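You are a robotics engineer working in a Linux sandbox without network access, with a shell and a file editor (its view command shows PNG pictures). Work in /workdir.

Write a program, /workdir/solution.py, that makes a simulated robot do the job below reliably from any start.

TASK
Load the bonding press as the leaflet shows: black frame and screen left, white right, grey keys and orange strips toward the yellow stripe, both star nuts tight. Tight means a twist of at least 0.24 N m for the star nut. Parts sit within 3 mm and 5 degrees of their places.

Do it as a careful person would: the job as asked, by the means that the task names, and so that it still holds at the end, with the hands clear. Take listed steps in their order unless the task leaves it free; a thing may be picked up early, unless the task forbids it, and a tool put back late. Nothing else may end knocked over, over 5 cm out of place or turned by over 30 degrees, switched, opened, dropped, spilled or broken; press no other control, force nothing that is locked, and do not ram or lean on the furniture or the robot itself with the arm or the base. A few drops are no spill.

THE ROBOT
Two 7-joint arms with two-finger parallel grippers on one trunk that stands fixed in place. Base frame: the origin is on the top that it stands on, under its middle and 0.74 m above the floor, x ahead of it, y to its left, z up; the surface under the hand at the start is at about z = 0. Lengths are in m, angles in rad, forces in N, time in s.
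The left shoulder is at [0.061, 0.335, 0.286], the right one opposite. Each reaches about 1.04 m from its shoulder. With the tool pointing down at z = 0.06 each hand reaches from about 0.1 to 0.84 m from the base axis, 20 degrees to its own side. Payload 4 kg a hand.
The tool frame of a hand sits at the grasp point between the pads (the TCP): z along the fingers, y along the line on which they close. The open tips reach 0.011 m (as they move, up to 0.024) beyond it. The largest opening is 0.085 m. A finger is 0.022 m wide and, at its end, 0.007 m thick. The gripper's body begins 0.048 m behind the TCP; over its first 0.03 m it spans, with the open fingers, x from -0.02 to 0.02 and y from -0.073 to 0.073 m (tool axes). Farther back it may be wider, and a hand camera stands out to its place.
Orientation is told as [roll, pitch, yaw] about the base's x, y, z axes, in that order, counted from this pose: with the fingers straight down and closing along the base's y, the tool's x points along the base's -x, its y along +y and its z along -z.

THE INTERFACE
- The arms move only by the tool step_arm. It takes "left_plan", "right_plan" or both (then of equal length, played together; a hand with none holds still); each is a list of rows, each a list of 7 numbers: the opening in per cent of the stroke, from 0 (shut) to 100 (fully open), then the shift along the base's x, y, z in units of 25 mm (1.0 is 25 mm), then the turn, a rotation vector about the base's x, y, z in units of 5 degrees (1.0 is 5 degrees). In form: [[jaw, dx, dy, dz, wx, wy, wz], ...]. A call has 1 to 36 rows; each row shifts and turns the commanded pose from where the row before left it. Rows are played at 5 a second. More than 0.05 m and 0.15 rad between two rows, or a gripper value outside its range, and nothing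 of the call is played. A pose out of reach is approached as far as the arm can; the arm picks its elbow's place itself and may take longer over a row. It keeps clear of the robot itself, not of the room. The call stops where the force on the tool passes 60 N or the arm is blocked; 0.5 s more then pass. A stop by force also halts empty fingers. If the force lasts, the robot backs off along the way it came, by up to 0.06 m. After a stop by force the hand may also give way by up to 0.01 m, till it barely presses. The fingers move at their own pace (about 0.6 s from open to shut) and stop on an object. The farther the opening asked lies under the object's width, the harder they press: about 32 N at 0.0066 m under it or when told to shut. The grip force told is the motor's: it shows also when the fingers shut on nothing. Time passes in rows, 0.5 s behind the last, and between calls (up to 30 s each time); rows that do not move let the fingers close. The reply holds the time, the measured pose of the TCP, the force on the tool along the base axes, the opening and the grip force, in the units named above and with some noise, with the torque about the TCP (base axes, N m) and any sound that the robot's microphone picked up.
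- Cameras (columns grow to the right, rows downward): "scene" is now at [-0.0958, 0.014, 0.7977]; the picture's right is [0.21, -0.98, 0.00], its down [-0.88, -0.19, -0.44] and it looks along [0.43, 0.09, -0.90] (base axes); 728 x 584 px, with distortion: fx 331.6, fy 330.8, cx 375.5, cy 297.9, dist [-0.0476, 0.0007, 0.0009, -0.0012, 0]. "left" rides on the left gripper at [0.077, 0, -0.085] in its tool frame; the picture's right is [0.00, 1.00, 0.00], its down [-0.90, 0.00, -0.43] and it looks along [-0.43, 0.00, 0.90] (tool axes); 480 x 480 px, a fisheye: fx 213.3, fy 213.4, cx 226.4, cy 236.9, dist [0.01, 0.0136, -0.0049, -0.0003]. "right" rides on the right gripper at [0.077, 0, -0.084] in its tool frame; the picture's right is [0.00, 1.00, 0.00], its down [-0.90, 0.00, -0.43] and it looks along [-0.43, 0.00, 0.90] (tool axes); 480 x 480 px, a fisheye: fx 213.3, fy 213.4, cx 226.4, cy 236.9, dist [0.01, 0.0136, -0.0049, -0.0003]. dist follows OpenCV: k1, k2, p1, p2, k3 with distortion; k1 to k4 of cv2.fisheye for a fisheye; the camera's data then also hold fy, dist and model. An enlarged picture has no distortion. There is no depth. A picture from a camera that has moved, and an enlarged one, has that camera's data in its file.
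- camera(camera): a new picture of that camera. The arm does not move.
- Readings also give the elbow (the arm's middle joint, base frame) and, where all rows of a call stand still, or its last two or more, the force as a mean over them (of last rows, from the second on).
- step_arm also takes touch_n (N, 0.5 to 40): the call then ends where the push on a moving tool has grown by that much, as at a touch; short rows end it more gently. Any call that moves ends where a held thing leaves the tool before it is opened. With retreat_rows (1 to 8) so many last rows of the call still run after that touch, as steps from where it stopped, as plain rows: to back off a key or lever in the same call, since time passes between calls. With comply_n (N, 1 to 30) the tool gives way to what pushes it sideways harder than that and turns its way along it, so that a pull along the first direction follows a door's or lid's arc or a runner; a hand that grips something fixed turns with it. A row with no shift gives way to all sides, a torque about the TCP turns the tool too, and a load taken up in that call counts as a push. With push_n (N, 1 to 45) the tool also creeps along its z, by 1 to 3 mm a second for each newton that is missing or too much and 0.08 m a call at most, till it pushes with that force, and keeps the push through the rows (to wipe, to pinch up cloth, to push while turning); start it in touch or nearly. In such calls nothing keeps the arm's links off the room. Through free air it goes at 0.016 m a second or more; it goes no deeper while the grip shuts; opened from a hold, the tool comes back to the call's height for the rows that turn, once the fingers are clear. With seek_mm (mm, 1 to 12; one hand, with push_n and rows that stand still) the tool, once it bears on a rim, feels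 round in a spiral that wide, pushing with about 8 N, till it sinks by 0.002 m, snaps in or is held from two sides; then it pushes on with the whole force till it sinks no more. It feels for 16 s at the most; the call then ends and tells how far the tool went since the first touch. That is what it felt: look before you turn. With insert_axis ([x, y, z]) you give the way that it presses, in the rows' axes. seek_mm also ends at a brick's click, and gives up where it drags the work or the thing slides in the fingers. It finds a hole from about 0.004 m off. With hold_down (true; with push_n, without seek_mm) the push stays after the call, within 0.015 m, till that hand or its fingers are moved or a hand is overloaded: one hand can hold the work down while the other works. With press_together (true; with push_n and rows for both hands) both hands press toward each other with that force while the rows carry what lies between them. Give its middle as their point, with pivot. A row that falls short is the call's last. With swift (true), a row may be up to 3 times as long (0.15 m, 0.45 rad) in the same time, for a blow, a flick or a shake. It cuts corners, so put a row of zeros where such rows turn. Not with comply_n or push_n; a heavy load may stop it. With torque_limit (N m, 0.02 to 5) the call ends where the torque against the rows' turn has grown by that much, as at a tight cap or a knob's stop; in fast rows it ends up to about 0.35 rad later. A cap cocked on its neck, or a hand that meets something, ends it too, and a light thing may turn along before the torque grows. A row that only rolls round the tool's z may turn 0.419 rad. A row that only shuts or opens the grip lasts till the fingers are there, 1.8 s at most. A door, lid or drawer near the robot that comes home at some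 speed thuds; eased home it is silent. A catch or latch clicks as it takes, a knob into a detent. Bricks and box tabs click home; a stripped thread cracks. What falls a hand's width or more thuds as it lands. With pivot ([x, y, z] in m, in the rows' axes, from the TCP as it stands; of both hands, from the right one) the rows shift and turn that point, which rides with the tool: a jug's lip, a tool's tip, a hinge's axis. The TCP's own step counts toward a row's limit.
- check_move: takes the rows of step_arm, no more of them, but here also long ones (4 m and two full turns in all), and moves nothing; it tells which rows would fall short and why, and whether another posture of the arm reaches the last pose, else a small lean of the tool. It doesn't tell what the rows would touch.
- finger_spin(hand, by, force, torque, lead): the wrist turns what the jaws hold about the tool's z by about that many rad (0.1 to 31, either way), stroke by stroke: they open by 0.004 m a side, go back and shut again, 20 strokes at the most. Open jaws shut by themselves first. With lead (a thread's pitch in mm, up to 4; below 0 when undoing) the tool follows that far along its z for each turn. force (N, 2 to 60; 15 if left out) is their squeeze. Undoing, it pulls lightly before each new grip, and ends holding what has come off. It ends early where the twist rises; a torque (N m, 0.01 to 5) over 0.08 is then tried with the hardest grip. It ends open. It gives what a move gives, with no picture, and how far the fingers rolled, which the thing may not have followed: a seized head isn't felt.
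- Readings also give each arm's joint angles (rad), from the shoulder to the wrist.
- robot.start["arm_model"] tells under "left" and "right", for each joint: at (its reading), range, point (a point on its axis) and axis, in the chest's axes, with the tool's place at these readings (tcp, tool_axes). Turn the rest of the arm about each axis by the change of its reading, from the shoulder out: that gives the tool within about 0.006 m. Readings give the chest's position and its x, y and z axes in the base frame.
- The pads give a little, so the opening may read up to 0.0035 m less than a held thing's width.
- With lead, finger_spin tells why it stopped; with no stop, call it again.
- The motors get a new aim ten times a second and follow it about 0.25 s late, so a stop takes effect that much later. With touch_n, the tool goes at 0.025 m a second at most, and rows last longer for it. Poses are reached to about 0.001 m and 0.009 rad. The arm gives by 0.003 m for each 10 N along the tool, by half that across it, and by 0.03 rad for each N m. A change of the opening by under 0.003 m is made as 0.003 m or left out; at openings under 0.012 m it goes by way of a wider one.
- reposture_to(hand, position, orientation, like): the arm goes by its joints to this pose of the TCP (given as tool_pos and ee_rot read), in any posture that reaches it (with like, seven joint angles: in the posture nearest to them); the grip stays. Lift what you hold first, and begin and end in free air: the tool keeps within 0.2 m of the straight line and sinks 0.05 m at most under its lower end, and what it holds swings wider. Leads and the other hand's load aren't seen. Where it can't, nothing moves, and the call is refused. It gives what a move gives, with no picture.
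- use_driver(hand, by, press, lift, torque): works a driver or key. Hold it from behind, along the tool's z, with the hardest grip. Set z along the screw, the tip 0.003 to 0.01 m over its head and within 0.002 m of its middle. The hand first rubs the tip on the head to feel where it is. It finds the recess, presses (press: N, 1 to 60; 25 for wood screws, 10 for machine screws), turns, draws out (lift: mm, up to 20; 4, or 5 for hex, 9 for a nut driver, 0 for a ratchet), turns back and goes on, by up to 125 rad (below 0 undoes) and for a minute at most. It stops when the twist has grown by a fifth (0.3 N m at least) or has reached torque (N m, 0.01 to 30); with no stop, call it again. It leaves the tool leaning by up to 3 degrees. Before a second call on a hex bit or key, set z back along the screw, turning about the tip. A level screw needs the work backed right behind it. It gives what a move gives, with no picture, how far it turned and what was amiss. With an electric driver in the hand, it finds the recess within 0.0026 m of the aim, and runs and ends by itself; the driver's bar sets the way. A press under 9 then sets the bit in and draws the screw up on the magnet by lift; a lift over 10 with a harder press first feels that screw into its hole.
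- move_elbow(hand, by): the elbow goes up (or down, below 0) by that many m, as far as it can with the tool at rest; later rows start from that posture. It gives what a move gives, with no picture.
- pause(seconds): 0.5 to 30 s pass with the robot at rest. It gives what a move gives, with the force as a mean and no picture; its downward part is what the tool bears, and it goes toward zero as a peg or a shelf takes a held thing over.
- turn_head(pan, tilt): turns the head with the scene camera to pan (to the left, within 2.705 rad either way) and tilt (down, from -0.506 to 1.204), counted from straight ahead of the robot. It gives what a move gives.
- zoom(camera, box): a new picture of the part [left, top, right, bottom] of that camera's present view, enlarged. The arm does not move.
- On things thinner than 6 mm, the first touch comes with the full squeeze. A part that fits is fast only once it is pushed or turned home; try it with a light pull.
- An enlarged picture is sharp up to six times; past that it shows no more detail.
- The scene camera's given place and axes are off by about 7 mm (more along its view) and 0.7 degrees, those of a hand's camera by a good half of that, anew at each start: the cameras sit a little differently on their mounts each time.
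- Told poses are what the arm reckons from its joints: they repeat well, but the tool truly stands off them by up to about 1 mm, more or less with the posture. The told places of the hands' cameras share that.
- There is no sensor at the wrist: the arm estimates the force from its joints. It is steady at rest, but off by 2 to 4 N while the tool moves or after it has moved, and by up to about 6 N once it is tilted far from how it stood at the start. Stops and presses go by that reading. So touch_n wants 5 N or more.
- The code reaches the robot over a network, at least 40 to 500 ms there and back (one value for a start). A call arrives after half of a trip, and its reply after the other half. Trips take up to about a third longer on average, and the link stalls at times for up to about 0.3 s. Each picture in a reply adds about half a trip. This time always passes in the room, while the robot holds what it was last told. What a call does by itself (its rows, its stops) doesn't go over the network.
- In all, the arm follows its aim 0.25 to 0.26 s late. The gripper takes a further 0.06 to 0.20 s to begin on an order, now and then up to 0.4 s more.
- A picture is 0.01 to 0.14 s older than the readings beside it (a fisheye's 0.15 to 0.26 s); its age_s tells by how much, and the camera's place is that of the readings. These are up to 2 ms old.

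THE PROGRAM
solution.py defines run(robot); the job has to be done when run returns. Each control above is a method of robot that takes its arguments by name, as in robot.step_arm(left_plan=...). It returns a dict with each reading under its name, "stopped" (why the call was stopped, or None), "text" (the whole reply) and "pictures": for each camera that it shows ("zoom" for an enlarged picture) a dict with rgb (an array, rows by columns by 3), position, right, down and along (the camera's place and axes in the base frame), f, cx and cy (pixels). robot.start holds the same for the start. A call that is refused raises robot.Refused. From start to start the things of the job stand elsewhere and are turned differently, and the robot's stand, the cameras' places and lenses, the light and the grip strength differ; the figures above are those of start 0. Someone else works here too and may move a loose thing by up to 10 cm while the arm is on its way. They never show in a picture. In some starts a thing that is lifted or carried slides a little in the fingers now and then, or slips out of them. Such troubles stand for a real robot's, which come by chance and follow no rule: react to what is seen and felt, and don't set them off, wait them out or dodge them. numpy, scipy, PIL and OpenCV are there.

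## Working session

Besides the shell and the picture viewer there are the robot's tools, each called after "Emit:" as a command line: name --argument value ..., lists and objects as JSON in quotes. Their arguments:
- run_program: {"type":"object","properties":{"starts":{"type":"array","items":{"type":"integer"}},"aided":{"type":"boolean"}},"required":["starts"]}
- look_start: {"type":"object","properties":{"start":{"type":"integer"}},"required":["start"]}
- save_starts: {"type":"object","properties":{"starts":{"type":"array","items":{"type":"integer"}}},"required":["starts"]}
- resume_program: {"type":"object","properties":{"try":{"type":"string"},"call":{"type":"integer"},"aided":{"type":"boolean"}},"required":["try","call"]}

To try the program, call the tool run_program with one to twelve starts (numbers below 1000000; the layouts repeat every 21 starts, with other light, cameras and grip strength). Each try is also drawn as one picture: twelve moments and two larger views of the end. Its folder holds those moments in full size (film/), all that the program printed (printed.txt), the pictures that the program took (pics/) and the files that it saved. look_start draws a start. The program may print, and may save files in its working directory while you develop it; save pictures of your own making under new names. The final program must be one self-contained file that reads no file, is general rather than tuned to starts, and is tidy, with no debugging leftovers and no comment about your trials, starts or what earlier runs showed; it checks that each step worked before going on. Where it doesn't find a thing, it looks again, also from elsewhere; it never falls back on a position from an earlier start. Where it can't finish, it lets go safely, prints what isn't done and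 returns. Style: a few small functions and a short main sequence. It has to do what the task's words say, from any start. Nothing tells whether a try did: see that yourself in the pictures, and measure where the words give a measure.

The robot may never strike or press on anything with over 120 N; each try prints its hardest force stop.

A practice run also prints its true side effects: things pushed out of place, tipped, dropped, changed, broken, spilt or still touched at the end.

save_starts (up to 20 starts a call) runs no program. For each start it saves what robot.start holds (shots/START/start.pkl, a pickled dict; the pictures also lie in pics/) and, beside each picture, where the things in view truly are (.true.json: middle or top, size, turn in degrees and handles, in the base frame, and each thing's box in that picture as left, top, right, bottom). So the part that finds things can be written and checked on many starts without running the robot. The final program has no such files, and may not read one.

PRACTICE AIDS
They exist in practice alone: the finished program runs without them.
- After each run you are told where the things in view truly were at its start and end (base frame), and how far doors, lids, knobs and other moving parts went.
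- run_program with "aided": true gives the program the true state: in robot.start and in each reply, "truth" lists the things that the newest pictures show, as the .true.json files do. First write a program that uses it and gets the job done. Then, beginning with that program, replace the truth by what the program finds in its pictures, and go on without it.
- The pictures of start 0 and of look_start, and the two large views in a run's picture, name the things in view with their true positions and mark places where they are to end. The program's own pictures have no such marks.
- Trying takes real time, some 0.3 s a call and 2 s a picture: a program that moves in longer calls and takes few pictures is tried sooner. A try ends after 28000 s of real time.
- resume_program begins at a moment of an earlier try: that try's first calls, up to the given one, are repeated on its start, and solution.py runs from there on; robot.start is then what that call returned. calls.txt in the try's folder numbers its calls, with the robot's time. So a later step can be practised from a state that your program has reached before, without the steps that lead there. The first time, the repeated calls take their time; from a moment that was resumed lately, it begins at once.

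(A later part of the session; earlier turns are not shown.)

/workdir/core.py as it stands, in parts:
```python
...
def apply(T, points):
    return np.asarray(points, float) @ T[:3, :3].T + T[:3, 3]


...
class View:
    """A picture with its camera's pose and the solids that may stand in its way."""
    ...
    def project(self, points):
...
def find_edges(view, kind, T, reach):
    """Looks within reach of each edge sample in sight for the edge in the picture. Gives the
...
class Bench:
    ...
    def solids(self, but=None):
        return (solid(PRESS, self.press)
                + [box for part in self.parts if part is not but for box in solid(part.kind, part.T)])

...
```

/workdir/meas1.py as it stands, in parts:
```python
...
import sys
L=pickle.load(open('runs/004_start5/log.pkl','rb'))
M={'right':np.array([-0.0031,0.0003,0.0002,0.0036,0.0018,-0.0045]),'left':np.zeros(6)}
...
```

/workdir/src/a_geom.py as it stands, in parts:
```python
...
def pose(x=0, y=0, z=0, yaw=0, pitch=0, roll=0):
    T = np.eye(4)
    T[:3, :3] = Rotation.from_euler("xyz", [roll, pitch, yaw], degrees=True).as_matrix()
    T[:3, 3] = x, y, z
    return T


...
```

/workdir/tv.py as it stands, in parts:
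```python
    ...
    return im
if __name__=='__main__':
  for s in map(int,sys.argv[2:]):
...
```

```bash
cd /workdir && ls runs/006_start15 && grep -v '^$' runs/006_start15/printed.txt | grep -v KEY | cut -c1-220 | head -150
```

```text
calls.txt
film
film.png
log.pkl
pics
printed.txt
solution.py
 [9] detect None press -> [[255.58  52.14  -7.55  -0.03   0.51  -0.  ]] q=0.86/6 #1
calibrated left [ 0.42 -1.39 -0.17  0.16  0.33  0.47] [257.52  50.11   0.    -0.11   0.     0.  ] [np.float64(0.86), np.float64(0.76), np.float64(0.94), np.float64(0.68), np.float64(0.98), np.float64(0.77)]
calibrated right [ 0.4   0.33  6.8  -0.09 -0.15  0.37] [257.58  49.87   0.    -0.01   0.     0.  ] [np.float64(0.97), np.float64(0.75), np.float64(0.96), np.float64(0.76), np.float64(0.78), np.float64(0.75)]
 [38] detect left mould -> [[209.84 517.64  -6.36 169.14  -1.59  -0.43]] q=0.86/6 #9
 [40] detect left black frame -> [[230.48 256.41  14.7    2.75  -0.57   0.3 ]] q=0.96/6 #10
 [42] detect left white frame -> [[ 224.96  350.3    13.26 -177.26    0.17   -0.34]] q=0.96/6 #11
 [44] detect left black screen -> [[ 371.08  357.33   12.37 -177.26    0.66   -0.27]] q=0.86/6 #12
 [46] detect left white screen -> [[375.64 263.32  12.38   2.77   0.4   -0.08]] q=1.00/6 #13
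 [50] detect left pad -> [[ 208.08 -165.76   11.78  165.54   -0.1    -2.87], [ 185.75 -255.63   12.61  165.2    -0.1    -3.42]] q=1.00/7 #15
 [76] detect left nut -> [[362.99 488.43   6.08  17.93  -0.4    0.29]] q=0.96/10 #28
 [82] detect right mould -> [[ 250.71 -405.76   -2.14  175.28   -1.26   -1.2 ]] q=0.68/6 #30
 [86] detect right block -> [[ 373.5  -174.19   -1.41    1.05   -1.15    2.45], [ 434.81 -297.51   -1.86    6.94   -0.51    4.93]] q=1.00/7 #32
 [88] detect right bar -> [[427.67  36.63  -0.8   91.97   0.71  -0.6 ]] q=0.65/6 #33
 [90] detect right nut -> [[ 410.2  -398.99    4.51  -19.38   -0.4    -0.56]] q=0.94/6 #34
 [90] choose <mould [209.84 517.64  -6.36 169.14  -1.59  -0.43]> -> <left cost 7 grip [ -5.36   0.    25.34   0.   -15.     0.  ] turn 180>
 [95] look_at <mould [211.93 513.5   -0.79 168.26   0.1   -0.06]> -> True q=0.83/1 #35
 [98] look_at <mould [211.92 513.34  -0.58 168.37   0.24   0.43]> -> True q=0.80/2 #36
 [101] pick -> held
 [106] in_hand -> [   1.57    0.64   26.34  179.55  -15.39 -179.7 ] q=0.57/30 #37
 [108] press_from -> [256.86  49.96   0.7   -0.27   0.    -0.01] q=0.77/1 #38
 [111] in_hand -> [   1.55    0.69   26.16  179.52  -15.17 -179.63] q=0.64/30 #39
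 [113] press_from -> [256.87  49.89   0.52  -0.33   0.01  -0.01] q=0.66/1 #40
mould stops 0.9 mm over its seat
 [115] set_in -> True
 [120] look_at <mould [257.94 101.03  14.99 179.81  -0.12   0.33]> -> True q=0.58/27 #41
 [122] press_from -> [257.1   49.65   0.24  -0.21   0.03  -0.  ] q=0.78/1 #42
mould lies [-0.64  0.61  0.76  0.02 -0.09  0.33]
 [122] choose <mould [ 250.71 -405.76   -2.14  175.28   -1.26   -1.2 ]> -> <right cost 7 grip [ -5.36   0.    25.34   0.   -15.     0.  ] turn 180>
 [128] look_at <mould [ 250.86 -404.72   -1.16  175.88    0.      0.3 ]> -> True q=0.80/1 #43
 [131] look_at <mould [ 250.78 -404.65   -1.11  175.94   -0.15    0.42]> -> True q=0.71/27 #44
 [134] pick -> held
 [139] in_hand -> [  2.19   0.59  27.3  179.95 -14.77 179.8 ] q=0.65/30 #45
 [141] press_from -> [258.16  50.2    0.35   0.05  -0.     0.01] q=0.52/1 #46
 [144] in_hand -> [   2.37    0.57   27.61 -180.    -15.1   179.98] q=0.66/30 #47
 [146] press_from -> [258.06  50.16   0.32   0.04   0.01   0.01] q=0.42/1 #48
mould stops 0.1 mm over its seat
 [148] set_in -> True
 [153] look_at <mould [ 256.58   -2.43   13.93 -179.85    0.03    0.29]> -> True q=0.62/27 #49
 [155] press_from -> [257.91  50.3    0.04   0.01   0.03  -0.01] q=0.72/1 #50
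mould lies [ 1.35  0.73 -0.12  0.14  0.06  0.28]
 [155] choose <black frame [230.48 256.41  14.7    2.75  -0.57   0.3 ]> -> <right cost 7 grip [  0.     0.    18.25 180.    -0.     0.  ] turn 0>
 [160] look_at <black frame [230.51 255.87  14.06   2.79  -0.29   0.75]> -> True q=0.86/1 #51
 [163] look_at <black frame [230.76 255.75  13.68   2.84   0.04   0.07]> -> True q=0.92/1 #52
 [166] pick -> held
 [171] in_hand -> [  -0.13    0.5    18.64   -0.      0.28 -179.76] q=0.88/1 #53
 [173] press_from -> [258.2   49.09   0.25   0.04   0.02   0.  ] q=0.56/1 #54
 [176] in_hand -> [   0.03    0.5    18.52    0.01    0.33 -179.34] q=0.85/1 #55
 [178] press_from -> [258.27  49.45   0.35  -0.     0.01  -0.01] q=0.49/1 #56
black frame stops 0.6 mm over its seat
 [180] set_in -> True
 [185] look_at <black frame [258.45 101.99  23.74  -0.28  -0.41   0.05]> -> True q=0.93/1 #57
 [187] press_from -> [258.26  49.63  -0.02  -0.07   0.02   0.02] q=0.73/1 #58
black frame lies [ 0.12  0.36  0.74 -0.21 -0.43  0.03]
 [187] choose <white frame [ 224.96  350.3    13.26 -177.26    0.17   -0.34]> -> <left cost 26 grip [ -5.24   0.    20.41   0.   -15.     0.  ] turn 0>
 [194] look_at <white frame [ 225.01  349.85   14.33 -177.23    0.2    -0.18]> -> True q=0.76/1 #59
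 [197] look_at <white frame [ 225.    349.9    14.03 -177.22    0.22    0.02]> -> True q=0.77/1 #60
 [200] pick -> held
 [206] in_hand -> [  -0.08    0.47   20.51 -179.79  -15.26  179.61] q=0.74/30 #61
 [208] press_from -> [258.38  51.15   0.62  -0.01   0.02   0.02] q=0.68/1 #62
 [211] in_hand -> [  -0.12    0.48   20.53 -179.82  -15.26  179.54] q=0.70/30 #63
 [213] press_from -> [258.34  51.23   0.38   0.01  -0.     0.02] q=0.68/1 #64
white frame stops 0.6 mm over its seat
 [215] set_in -> True
 [220] look_at <white frame [258.52  -1.62  23.97   0.04   0.23  -0.17]> -> True q=0.84/1 #65
 [222] press_from -> [257.99  51.01   0.22   0.09   0.01   0.01] q=0.69/1 #66
white frame lies [ 0.44 -0.63  0.76 -0.05  0.22 -0.18]
 [222] choose <black screen [ 371.08  357.33   12.37 -177.26    0.66   -0.27]> -> <left cost 3 grip [ 0.    0.   21.61  0.   -0.    0.  ] turn 0>
 [228] look_at <black screen [ 370.78  357.63   12.5  -177.27    0.14   -0.21]> -> True q=0.79/1 #67
 [231] look_at <black screen [ 370.52  357.12   12.66 -177.18    0.22    0.28]> -> True q=0.86/1 #68
 [235] pick -> missed
 [235] choose <black screen [ 370.52  357.12   14.   -177.18    0.      0.  ]> -> <left cost 6 grip [-1.82  0.   22.49  0.   -5.    0.  ] turn 0>
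 [240] look_at <black screen [ 370.79  356.92   12.65 -177.25    0.1    -0.13]> -> True q=0.82/1 #69
 [243] look_at <black screen [ 370.83  356.79   12.93 -177.34    0.12   -0.2 ]> -> True q=0.82/1 #70
 [247] pick -> missed
 [247] choose <black screen [ 370.83  356.79   14.   -177.34    0.      0.  ]> -> <left cost 7 grip [ 1.82  0.   22.49  0.    5.    0.  ] turn 0>
 [252] look_at <black screen [ 371.31  356.64   12.69 -177.2     0.12    0.24]> -> True q=0.83/1 #71
 [255] look_at <black screen [ 371.25  356.52   12.58 -177.15    0.04    0.25]> -> True q=0.86/1 #72
 [259] pick -> missed
 [259] choose <black screen [ 371.25  356.52   14.   -177.15    0.      0.  ]> -> <left cost 14 grip [ -3.63   0.    23.2    0.   -10.     0.  ] turn 0>
 [264] look_at <black screen [ 371.29  356.82   12.66 -177.35    0.01   -0.27]> -> True q=0.82/1 #73
 [267] look_at <black screen [ 371.26  356.69   12.87 -177.38    0.13    0.01]> -> True q=0.80/1 #74
 [270] pick -> held
 [276] in_hand -> [  -0.01    0.67   24.82  179.74  -10.   -179.95] q=0.78/1 #75
 [278] press_from -> [258.04  50.09   0.42  -0.09   0.01  -0.01] q=0.61/1 #76
 [281] in_hand -> [   0.03    0.72   24.85  179.68  -10.1  -179.9 ] q=0.80/1 #77
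 [283] press_from -> [257.99  50.14   0.49  -0.05   0.02  -0.01] q=0.64/1 #78
black screen stops 0.2 mm over its seat
 [285] set_in -> True
 [290] look_at <black screen [254.83 103.23  33.93   0.53   2.98   0.67]> -> True q=0.64/27 #79
 [292] press_from -> [257.91  50.5    0.08  -0.06   0.01  -0.01] q=0.68/1 #80
black screen lies [-3.15  0.72  5.86  0.59  2.98  0.67]
 [292] choose <white screen [375.64 263.32  12.38   2.77   0.4   -0.08]> -> <left cost 3 grip [  0.     0.    21.61 180.    -0.     0.  ] turn 0>
 [298] look_at <white screen [375.34 263.61  12.63   2.7   -0.11  -0.13]> -> True q=0.98/1 #81
 [301] look_at <white screen [375.15 263.3   12.59   2.74  -0.08  -0.12]> -> True q=0.97/1 #82
 [305] pick -> missed
 [305] choose <white screen [375.15 263.3   14.     2.74   0.     0.  ]> -> <left cost 7 grip [  1.82  -0.    22.49 180.    -5.     0.  ] turn 0>
 [310] look_at <white screen [375.27 262.85  12.78   2.75  -0.1    0.12]> -> True q=0.98/1 #83
 [313] look_at <white screen [375.33 263.    12.64   2.73  -0.14  -0.05]> -> True q=0.93/1 #84
 [317] pick -> missed
 [317] choose <white screen [375.33 263.    14.     2.73   0.     0.  ]> -> <left cost 7 grip [ -1.82   0.    22.49 180.     5.     0.  ] turn 0>
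 [322] look_at <white screen [375.54 262.03  12.61   2.3   -0.21   0.21]> -> True q=0.99/1 #85
 [325] look_at <white screen [375.23 262.18  12.76   2.32  -0.02   0.26]> -> True q=0.99/1 #86
 [329] pick -> missed
 [329] choose <white screen [375.23 262.18  14.     2.32   0.     0.  ]> -> <right cost 8 grip [  0.     0.    21.61 180.    -0.     0.  ] turn 0>
 [335] look_at <white screen [375.79 261.71  12.07   2.49  -0.03   0.08]> -> True q=1.00/1 #87
 [338] look_at <white screen [375.95 262.    12.17   2.48   0.14  -0.31]> -> True q=0.94/1 #88
 [342] pick -> missed
 [342] choose <white screen [375.95 262.    14.     2.48   0.     0.  ]> -> <right cost 8 grip [ 0.    0.   21.61  0.   -0.    0.  ] turn 0>
 [347] look_at <white screen [375.66 260.88  12.41   2.68   0.13   0.21]> -> True q=1.00/1 #89
 [350] look_at <white screen [375.7  261.05  12.53   2.69  -0.01   0.13]> -> True q=1.00/1 #90
 [354] pick -> missed
 [354] choose <white screen [375.7  261.05  14.     2.69   0.     0.  ]> -> <right cost 11 grip [ -1.82   0.    22.49 180.     5.     0.  ] turn 0>
 [359] look_at <white screen [375.91 257.09  12.14   3.02   0.08   0.59]> -> True q=0.99/1 #91
 [362] look_at <white screen [376.07 257.31  12.28   2.92   0.08  -0.12]> -> True q=0.96/1 #92
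 [366] pick -> missed
 [366] choose <white screen [376.07 257.31  14.     2.92   0.     0.  ]> -> <right cost 10 grip [-1.82  0.   22.49  0.   -5.    0.  ] turn 0>
 [371] look_at <white screen [376.   257.13  11.99   2.82   0.06  -0.31]> -> True q=1.00/1 #93
 [374] look_at <white screen [375.82 257.13  12.44   2.85   0.03   0.09]> -> True q=1.00/1 #94
 [377] pick -> held
 [382] in_hand -> [   0.44    0.41   24.76 -179.9    -5.18 -179.66] q=0.97/1 #95
 [384] press_from -> [257.52  50.65  -0.04   0.17   0.     0.01] q=0.70/1 #96
 [387] in_hand -> [   0.44    0.43   24.82 -179.9    -5.28 -179.72] q=0.95/1 #97
 [389] press_from -> [257.55  50.6    0.05   0.17  -0.01   0.01] q=0.65/1 #98
white screen stops 2.0 mm over its seat
 [391] set_in -> False
 [396] look_at <white screen [258.05  -2.24  27.13   0.19  -0.32  -0.02]> -> True q=0.99/1 #99
 [398] press_from -> [257.7   50.63  -0.28   0.15  -0.01   0.  ] q=0.66/1 #100
white screen lies [ 0.21 -0.87 -0.58  0.04 -0.32 -0.02]
 [398] choose <white screen [258.05  -2.24  27.13   0.19  -0.32  -0.02]> -> <left cost 4 grip [ 0.    0.   21.61  0.   -0.    0.  ] turn 0>
 [404] look_at <white screen [257.71  -2.04  27.82   0.09   0.1    0.23]> -> True q=0.99/1 #101
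 [407] look_at <white screen [258.08  -1.95  27.94   0.03   0.06  -0.13]> -> True q=0.98/1 #102
 [410] pick -> held
   STOP [709.1, 411] step_arm stopped in row 3 (left hand): the held thing left the tool; the commanded pose is now the measured one
 [411] set_in -> False
 [416] look_at <white screen [257.77  -2.16  27.91  -0.05   0.13   0.31]> -> True q=0.98/1 #103
 [418] press_from -> [257.33  50.79  -0.12  -0.02  -0.     0.01] q=0.72/1 #104
white screen lies [ 0.45 -0.94  0.03 -0.03  0.13  0.31]
CRASH Traceback (most recent call last):
  File "solution.py", line 914, in run
    try: _run0(_Proxy(robot))
         ~~~~~^^^^^^^^^^^^^^^
  File "solution.py", line 853, in run
    install(bench, kind, side)
    ~~~~~~~^^^^^^^^^^^^^^^^^^^
  File "solution.py", line 836, in install
    raise GiveUp(f"the {kind.name} can't be brought to its place")
<run_path>.GiveUp: the white screen can't be brought to its place
END [717.8, 418] real 277 s cpu 25
```

```bash
cd /workdir && head -60 view/truth.txt | cut -c1-200; cat shots/15/pics/*scene*.true.json | head -c 5000; sed -n 225,275p runs/006_start15/calls.txt | cut -c1-260
```

```text
0
    alignment mould [0.072, 0.583, 0.014] [0.072, 0.14, 0.027] 100.0 0
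    alignment mould [0.236, -0.382, 0.014] [0.072, 0.14, 0.027] -115.0 0
    black front screen [0.39, 0.445, 0.016] [0.055, 0.12, 0.004] 85.0 0
    black phone frame [0.237, 0.364, 0.017] [0.058, 0.123, 0.006] -95.0 0
    bridge bar [0.417, 0.146, 0.006] [0.274, 0.024, 0.012] -85.0 0
    press leaflet [0.573, 0.162, 0.133] [0.42, 0.193, 0.265] -92.0 0
    pressure block [0.385, -0.071, 0.01] [0.057, 0.122, 0.02] -94.0 0
    pressure block [0.393, -0.174, 0.01] [0.057, 0.122, 0.02] -106.0 0
    ribbed screen rest [0.31, 0.405, 0.007] [0.18, 0.26, 0.014] -95.0 0
    sealed ampelvo carton [0.611, 0.46, 0.051] [0.102, 0.191, 0.103] -91.0 0
    silicone pad [0.198, -0.171, 0.017] [0.057, 0.122, 0.005] -102.0 0
    silicone pad [0.218, -0.08, 0.017] [0.057, 0.122, 0.005] -102.0 0
    star nut [0.329, -0.259, 0.01] [0.035, 0.035, 0.019] 152.0 0
    star nut [0.337, 0.56, 0.01] [0.035, 0.035, 0.019] 124.0 0
    white front screen [0.382, 0.352, 0.016] [0.055, 0.12, 0.004] -95.0 0
    white phone frame [0.244, 0.458, 0.017] [0.058, 0.123, 0.006] 85.0 0
1
    alignment mould [0.201, 0.632, 0.014] [0.072, 0.14, 0.027] -123.0 0
    alignment mould [0.222, -0.328, 0.014] [0.072, 0.14, 0.027] -114.0 0
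    black front screen [0.327, 0.489, 0.016] [0.055, 0.12, 0.004] 95.0 0
    black phone frame [0.19, 0.382, 0.017] [0.058, 0.123, 0.006] -85.0 0
    bridge bar [0.363, 0.168, 0.006] [0.274, 0.024, 0.012] -92.0 0
    pressure block [0.355, -0.056, 0.01] [0.057, 0.122, 0.02] -102.0 0
    pressure block [0.373, -0.182, 0.01] [0.057, 0.122, 0.02] -100.0 0
    sealed ampelvo carton [0.611, 0.46, 0.051] [0.102, 0.191, 0.103] -92.0 0
    sealed ampelvo carton [0.615, 0.715, 0.051] [0.102, 0.191, 0.103] -90.0 0
    sealed ampelvo carton [0.619, 0.59, 0.051] [0.102, 0.191, 0.103] -88.0 0
    silicone pad [0.176, -0.038, 0.017] [0.057, 0.122, 0.005] -86.0 0
    silicone pad [0.183, -0.131, 0.017] [0.057, 0.122, 0.005] -86.0 0
    star nut [0.453, 0.5, 0.01] [0.035, 0.035, 0.019] -30.0 0
    star nut [0.48, -0.158, 0.01] [0.035, 0.035, 0.019] -73.0 0
    white front screen [0.336, 0.395, 0.016] [0.055, 0.12, 0.004] -85.0 0
    white phone frame [0.182, 0.475, 0.017] [0.058, 0.123, 0.006] 95.0 0
2
    alignment mould [0.105, -0.602, 0.014] [0.072, 0.14, 0.027] -124.0 0
    alignment mould [0.229, 0.351, 0.014] [0.072, 0.14, 0.027] -108.0 0
    black front screen [0.321, 0.19, 0.016] [0.055, 0.12, 0.004] 102.0 0
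    black phone frame [0.197, 0.068, 0.017] [0.058, 0.123, 0.006] -78.0 0
    bridge bar [0.414, -0.15, 0.006] [0.274, 0.024, 0.012] -84.0 0
    press leaflet [0.589, -0.156, 0.133] [0.42, 0.193, 0.265] -87.0 0
    pressure block [0.372, -0.69, 0.01] [0.057, 0.122, 0.02] -8.0 0
    pressure block [0.392, -0.355, 0.01] [0.057, 0.122, 0.02] -92.0 0
    sealed cragfil carton [0.617, -0.585, 0.052] [0.1, 0.165, 0.103] -93.0 0
    sealed cragfil carton [0.621, -0.455, 0.052] [0.1, 0.165, 0.103] -89.0 0
    silicone pad [0.192, -0.35, 0.017] [0.057, 0.122, 0.005] -81.0 0
    silicone pad [0.207, -0.443, 0.017] [0.057, 0.122, 0.005] -81.0 0
    star nut [0.259, -0.557, 0.01] [0.035, 0.035, 0.019] 41.0 0
    star nut [0.448, 0.264, 0.01] [0.035, 0.035, 0.019] 83.0 0
    white front screen [0.34, 0.098, 0.016] [0.055, 0.12, 0.004] -78.0 0
    white phone frame [0.178, 0.16, 0.017] [0.058, 0.123, 0.006] 102.0 0
3
    alignment mould [0.244, -0.351, 0.014] [0.072, 0.14, 0.027] 60.0 0
    alignment mould [0.341, 0.68, 0.014] [0.072, 0.14, 0.027] 84.0 0
    black front screen [0.364, 0.476, 0.016] [0.055, 0.12, 0.004] 99.0 0
    black phone frame [0.234, 0.361, 0.017] [0.058, 0.123, 0.006] -81.0 0
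    bridge bar [0.403, 0.137, 0.006] [0.274, 0.024, 0.012] -76.0 0
    press leaflet [0.564, 0.153, 0.133] [0.42, 0.193, 0.265] -89.0 0
    pressure block [0.408, -0.293, 0.01] [0.057, 0.122, 0.02] -119.0 0
    pressure block [0.457, -0.145, 0.01] [0.057, 0.122, 0.02] -90.0 0
{"time_s": 0.0, "things": [{"name": "alignment mould", "centre": [0.212, 0.514, 0.014], "size": [0.072, 0.14, 0.027], "yaw": -102.0, "tilt": 0, "foot_top_z": [0.0, 0.027], "box": [158, 278, 195, 307]}, {"name": "black phone frame", "centre": [0.23, 0.257, 0.017], "size": [0.058, 0.123, 0.006], "yaw": -87.0, "tilt": 0, "foot_top_z": [0.014, 0.021], "box": [259, 284, 290, 335]}, {"name": "black front screen", "centre": [0.371, 0.358, 0.016], "size": [0.055, 0.12, 0.004], "yaw": 93.0, "tilt": 0, "foot_top_z": [0.014, 0.018], "box": [230, 235, 260, 277]}, {"name": "silicone pad", "centre": [0.209, -0.162, 0.017], "size": [0.057, 0.122, 0.005], "yaw": -104.0, "tilt": 0, "foot_top_z": [0.014, 0.019], "box": [438, 302, 474, 358]}, {"name": "pressure block", "centre": [0.374, -0.174, 0.01], "size": [0.057, 0.122, 0.02], "yaw": -89.0, "tilt": 0, "foot_top_z": [0.0, 0.02], "box": [445, 247, 472, 292]}, {"name": "alignment mould", "centre": [0.251, -0.404, 0.014], "size": [0.072, 0.14, 0.027], "yaw": -94.0, "tilt": 0, "foot_top_z": [0.0, 0.027], "box": [540, 287, 579, 349]}, {"name": "white phone frame", "centre": [0.225, 0.35, 0.017], "size": [0.058, 0.123, 0.006], "yaw": 93.0, "tilt": 0, "foot_top_z": [0.014, 0.021], "box": [217, 284, 251, 334]}, {"name": "white front screen", "centre": [0.376, 0.264, 0.016], "size": [0.055, 0.12, 0.004], "yaw": -87.0, "tilt": 0, "foot_top_z": [0.014, 0.018], "box": [268, 235, 296, 277]}, {"name": "silicone pad", "centre": [0.186, -0.254, 0.017], "size": [0.057, 0.122, 0.005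], "yaw": -104.0, "tilt": 0, "foot_top_z": [0.014, 0.019], "box": [480, 313, 514, 370]}, {"name": "pressure block", "centre": [0.434, -0.295, 0.01], "size": [0.057, 0.122, 0.02], "yaw": -83.0, "tilt": 0, "foot_top_z": [0.0, 0.02], "box": [489, 230, 522, 273]}, {"name": "bridge bar", "centre": [0.428, 0.037, 0.006], "size": [0.274, 0.024, 0.012], "yaw": -88.0, "tilt": 0, "foot_top_z": [0.0, 0.012], "box": [321, 238, 429, 252]}, {"name": "star nut", "centre": [0.362, 0.493, 0.01], "size": [0.035, 0.035, 0.019], "yaw": -12.0, "tilt": 0, "foot_top_z": [0.0, 0.019], "box": [184, 249, 200, 264]}, {"name": "star nut", "centre": [0.411, -0.403, 0.01], "size": [0.035, 0.035, 0.019], "yaw": 71.0, "tilt": 0, "foot_top_z": [0.0, 0.019], "box": [541, 252, 558, 267]}, {"name": "press leaflet", "centre": [0.574, 0.058, 0.133], "size": [0.42, 0.193, 0.265], "yaw": -92.0, "tilt": 0, "foot_top_z": [0.0, 0.265], "box": [280, 100, 467, 237]}, {"name": "sealed cragfil carton", "centre": [0.621, -0.255, 0.052], "size": [0.1, 0.165, 0.103], "yaw": -89.0, "tilt": 0, "foot_top_z": [0.0, 0.103], "box": [463, 144, 518, 219]}, {"name": "ribbed screen rest", "centre": [0.297, 0.307, 0.007], "size": [0.18, 0.26, 0.014], "yaw": -87.0, "tilt": 0, "foot_top_z": [0.0, 0.014], "box": [214, 240, 303, 336]}]}225 376.3 s reposture_to
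226 377.5 s step_arm
227 378.8 s pause
228 379.1 s zoom
229 383.3 s step_arm
230 384.6 s pause
231 385.0 s zoom
232 386.2 s step_arm
233 388.4 s step_arm
234 390.3 s step_arm
235 392.3 s step_arm
236 394.2 s step_arm
237 395.2 s step_arm
238 396.4 s step_arm
239 397.8 s pause
240 398.1 s zoom
241 402.3 s step_arm
242 403.6 s pause
243 404.0 s zoom
244 405.2 s step_arm
245 407.6 s step_arm
246 409.4 s step_arm
247 411.4 s step_arm
248 413.3 s step_arm
249 414.6 s step_arm
250 415.8 s step_arm
251 417.1 s pause
252 417.5 s zoom
253 421.7 s step_arm
254 423.0 s pause
255 423.3 s zoom
256 424.6 s step_arm
257 426.6 s step_arm
258 428.6 s step_arm
259 431.3 s step_arm
260 433.4 s step_arm
261 435.0 s step_arm
262 436.2 s step_arm
263 437.5 s pause
264 437.8 s zoom
265 442.1 s step_arm
266 443.4 s pause
267 443.7 s zoom
268 444.9 s step_arm
269 447.1 s step_arm
270 448.9 s step_arm
271 450.8 s step_arm
272 457.4 s step_arm
273 460.4 s reposture_to
274 461.6 s step_arm
275 462.9 s pause
```

View /workdir/runs/006_start15/film.png

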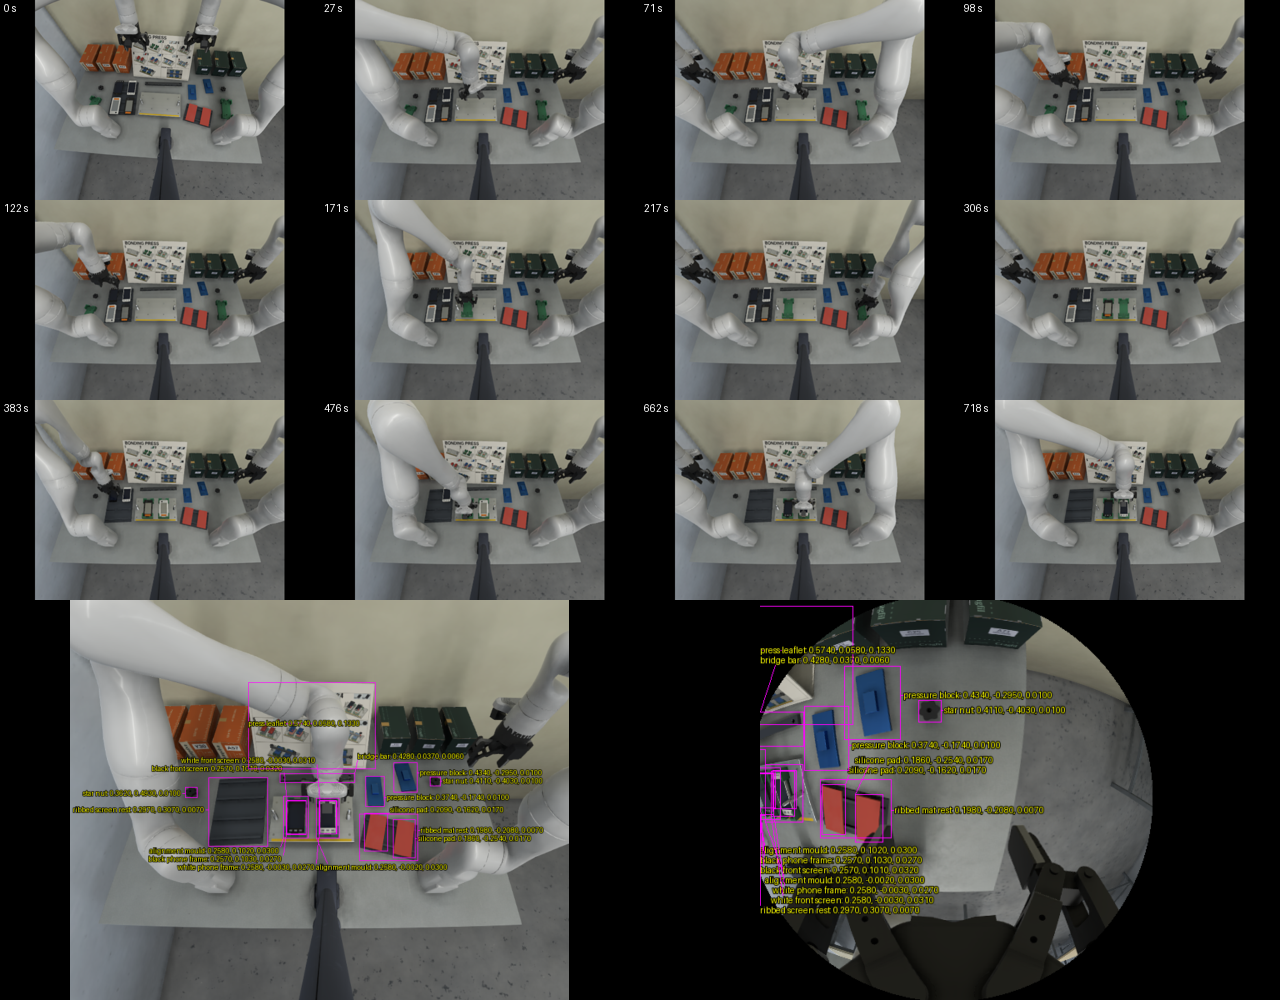

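```bash
cd /workdir && cat > lg.py <<'E'
import pickle, sys, cv2, numpy as np
from core import *
import core
np.set_printoptions(precision=2, suppress=True, linewidth=200)
KINDS={k.name:k for k in vars(core).values() if isinstance(k,Kind)}
def load(run):
    import glob
    d=glob.glob(f'runs/{run}*')[0]
    return pickle.load(open(d+'/log.pkl','rb'))
def getview(L,i):
    p=L['pics'][i]
    return View({**p['lens'],'rgb':cv2.imdecode(p['lens']['rgb'],1)},p['T'],p['solids'])
def overlay(v,items,s=2,gain=1.0):
    im=cv2.resize(np.clip(v.lens['rgb']*gain,0,255).astype(np.uint8),None,fx=s,fy=s,interpolation=cv2.INTER_CUBIC)
    for kind,T in items:
        e=find_edges(v,kind,T,.6)
        if e is None: continue
        pts,ac,off,sc,st=e
        uv=v.project(apply(T,pts))
        for (u,w),o,c,t in zip(uv,off,sc,st):
            ok=abs(o)<max(.8,.3*c) and t>kind.contrast*.7
            cv2.circle(im,(int(round((u+.5)*s-.5)),int(round((w+.5)*s-.5))),1,(0,255,0) if ok else (255,0,255),-1)
    return im
def best(L,i):
    out={}
    for f in L['fits']:
        if i in f['v'] and (f['kind'] not in out or f['q']>out[f['kind']]['q']): out[f['kind']]=f
    return out
def tile(ims,cols,name):
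    h=max(i.shape[0] for i in ims); w=max(i.shape[1] for i in ims)
    rows=(len(ims)+cols-1)//cols
    M=np.zeros((rows*h,cols*w,3),np.uint8)
    for k,im in enumerate(ims): M[k//cols*h:k//cols*h+im.shape[0],k%cols*w:k%cols*w+im.shape[1]]=im
    cv2.imwrite('view/'+name+'.png',M[...,::-1])
if __name__=='__main__':
    run,name,cols,s,ov=sys.argv[1:6]; L=load(run); ims=[]
    for i in map(int,sys.argv[6:]):
        v=getview(L,i); b=best(L,i)
        im=overlay(v,[(KINDS[k],f['T']) for k,f in b.items()] if int(ov) else [],float(s))
        cv2.putText(im,f"#{i} "+" ".join(f"{k} {f['q']:.2f}" for k,f in b.items())[:50],(5,16),0,.5,(255,255,0),1)
        ims.append(im)
    tile(ims,int(cols),name)
E
python3 lg.py 006 a 3 1.3 0 52 57 65 68 77 79 && python3 lg.py 006 b 3 1.3 0 82 95 99 36 39 41
```

```text
(no output)
```

View /workdir/view/a.png

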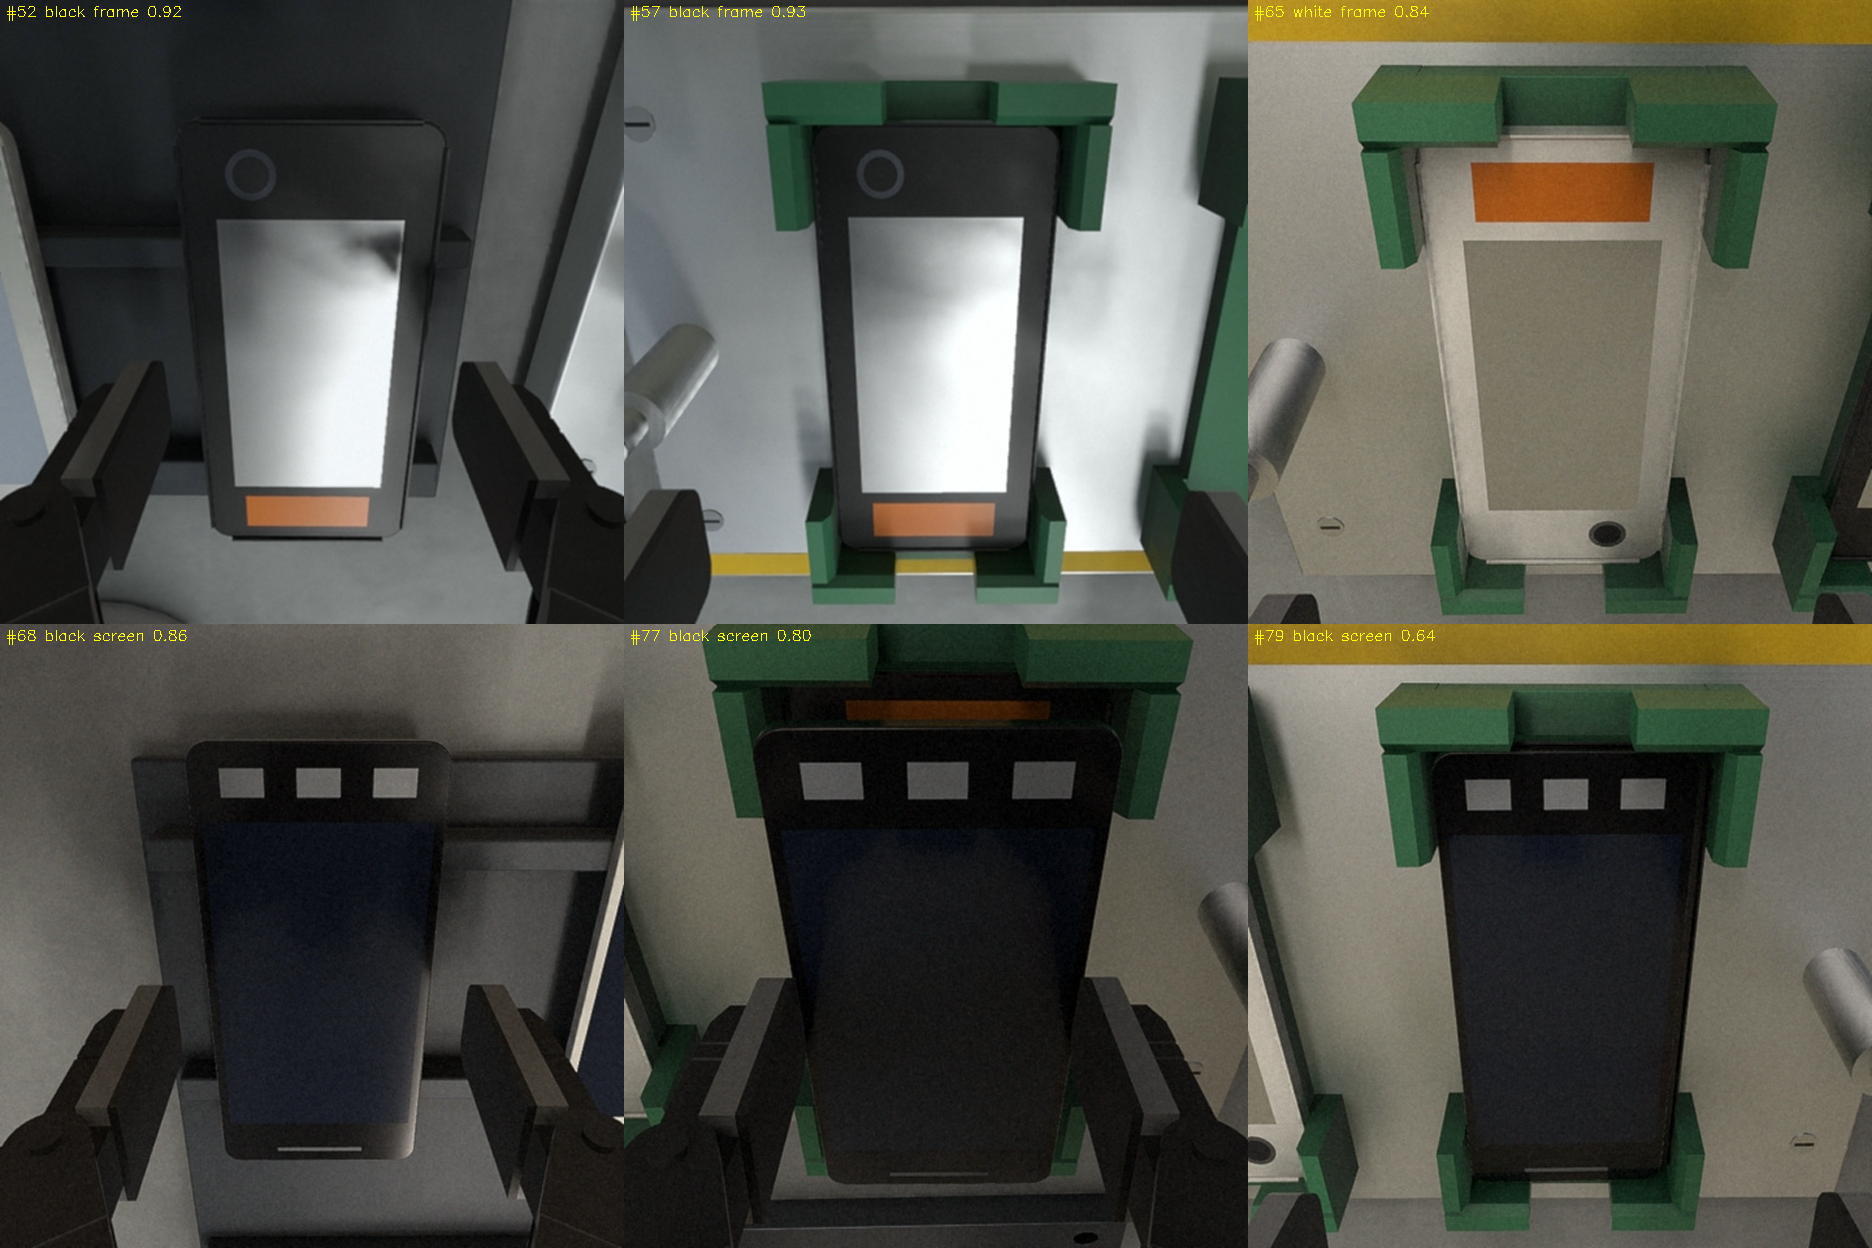

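View /workdir/view/b.png

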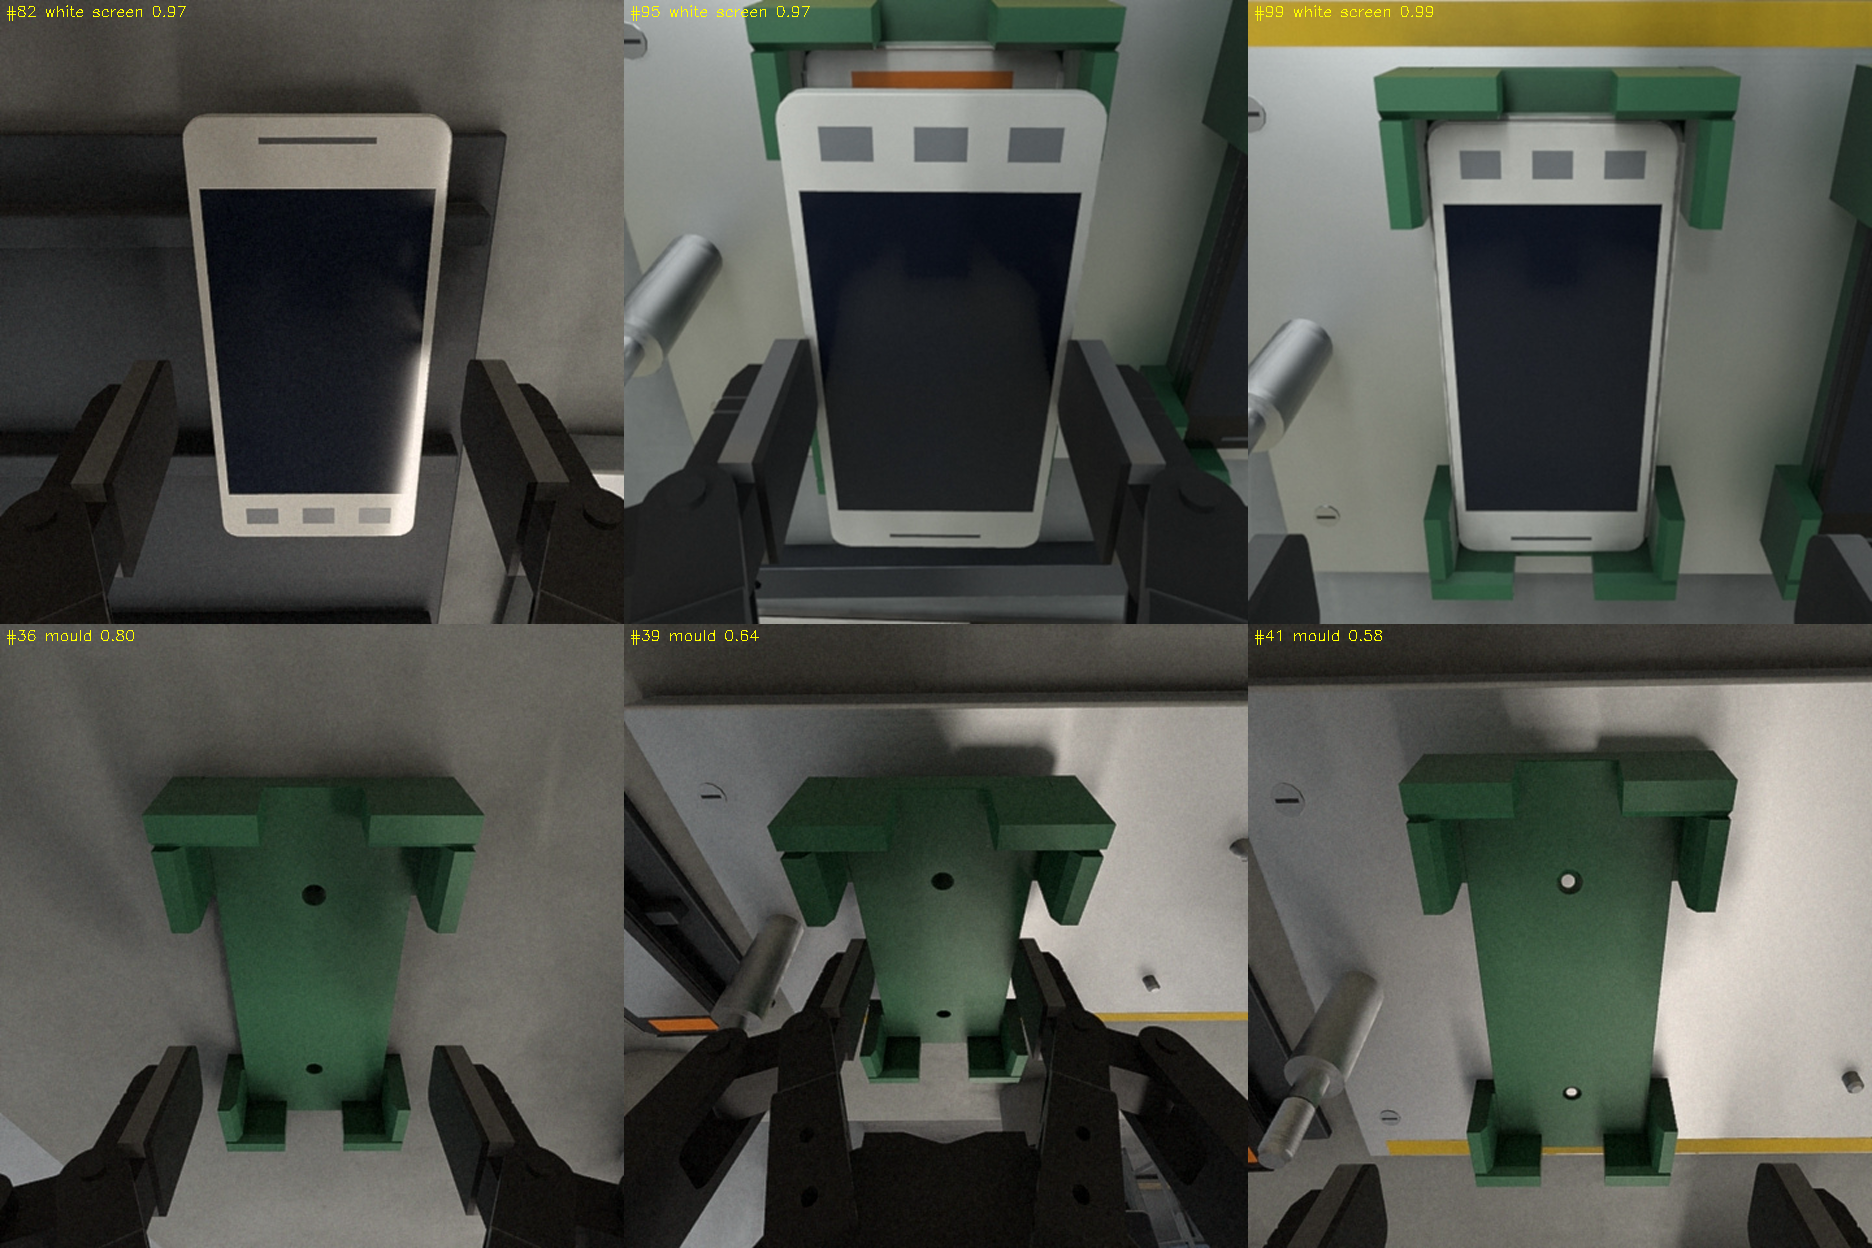

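```bash
cd /workdir && cat > rect.py <<'E'
from lg import *
def fixed(L,i,dz=-2):
    v=getview(L,i); tool=v.solids[-1][0]
    v.T=tool@pose(z=dz)@inv(tool)@v.T
    return v,tool
def rectify(v,T,z,ext=(80,45),s=7,gain=1.5,grid=10):
    x,y=np.meshgrid(np.arange(-ext[0],ext[0],1/s),np.arange(ext[1],-ext[1],-1/s))
    uv=v.project(apply(T,np.c_[x.ravel(),y.ravel(),np.full(x.size,z)])).reshape(*x.shape,2).astype(np.float32)
    im=cv2.remap(v.lens['rgb'],uv[...,0],uv[...,1],cv2.INTER_CUBIC)
    im=(255*(im/255.)**(1/gain)).astype(np.uint8)
    for a in range(-ext[0]//grid*grid,ext[0]+1,grid):
        for b in range(-ext[1]//grid*grid,ext[1]+1,grid):
            cv2.drawMarker(im,(int((a+ext[0])*s),int((ext[1]-b)*s)),(255,0,0),cv2.MARKER_CROSS,5)
    return im
if __name__=='__main__':
    L=load('006'); ims=[]
    for i,T,z in [(57,pose(258.2,101.8,16,0),27),(99,pose(257.8,-1.6,16,0),27)]:
        v,tool=fixed(L,i)
        ims.append(rectify(v,T,z,s=10))
    tile(ims,1,'a')
E
python3 rect.py
```

```text
(no output)
```

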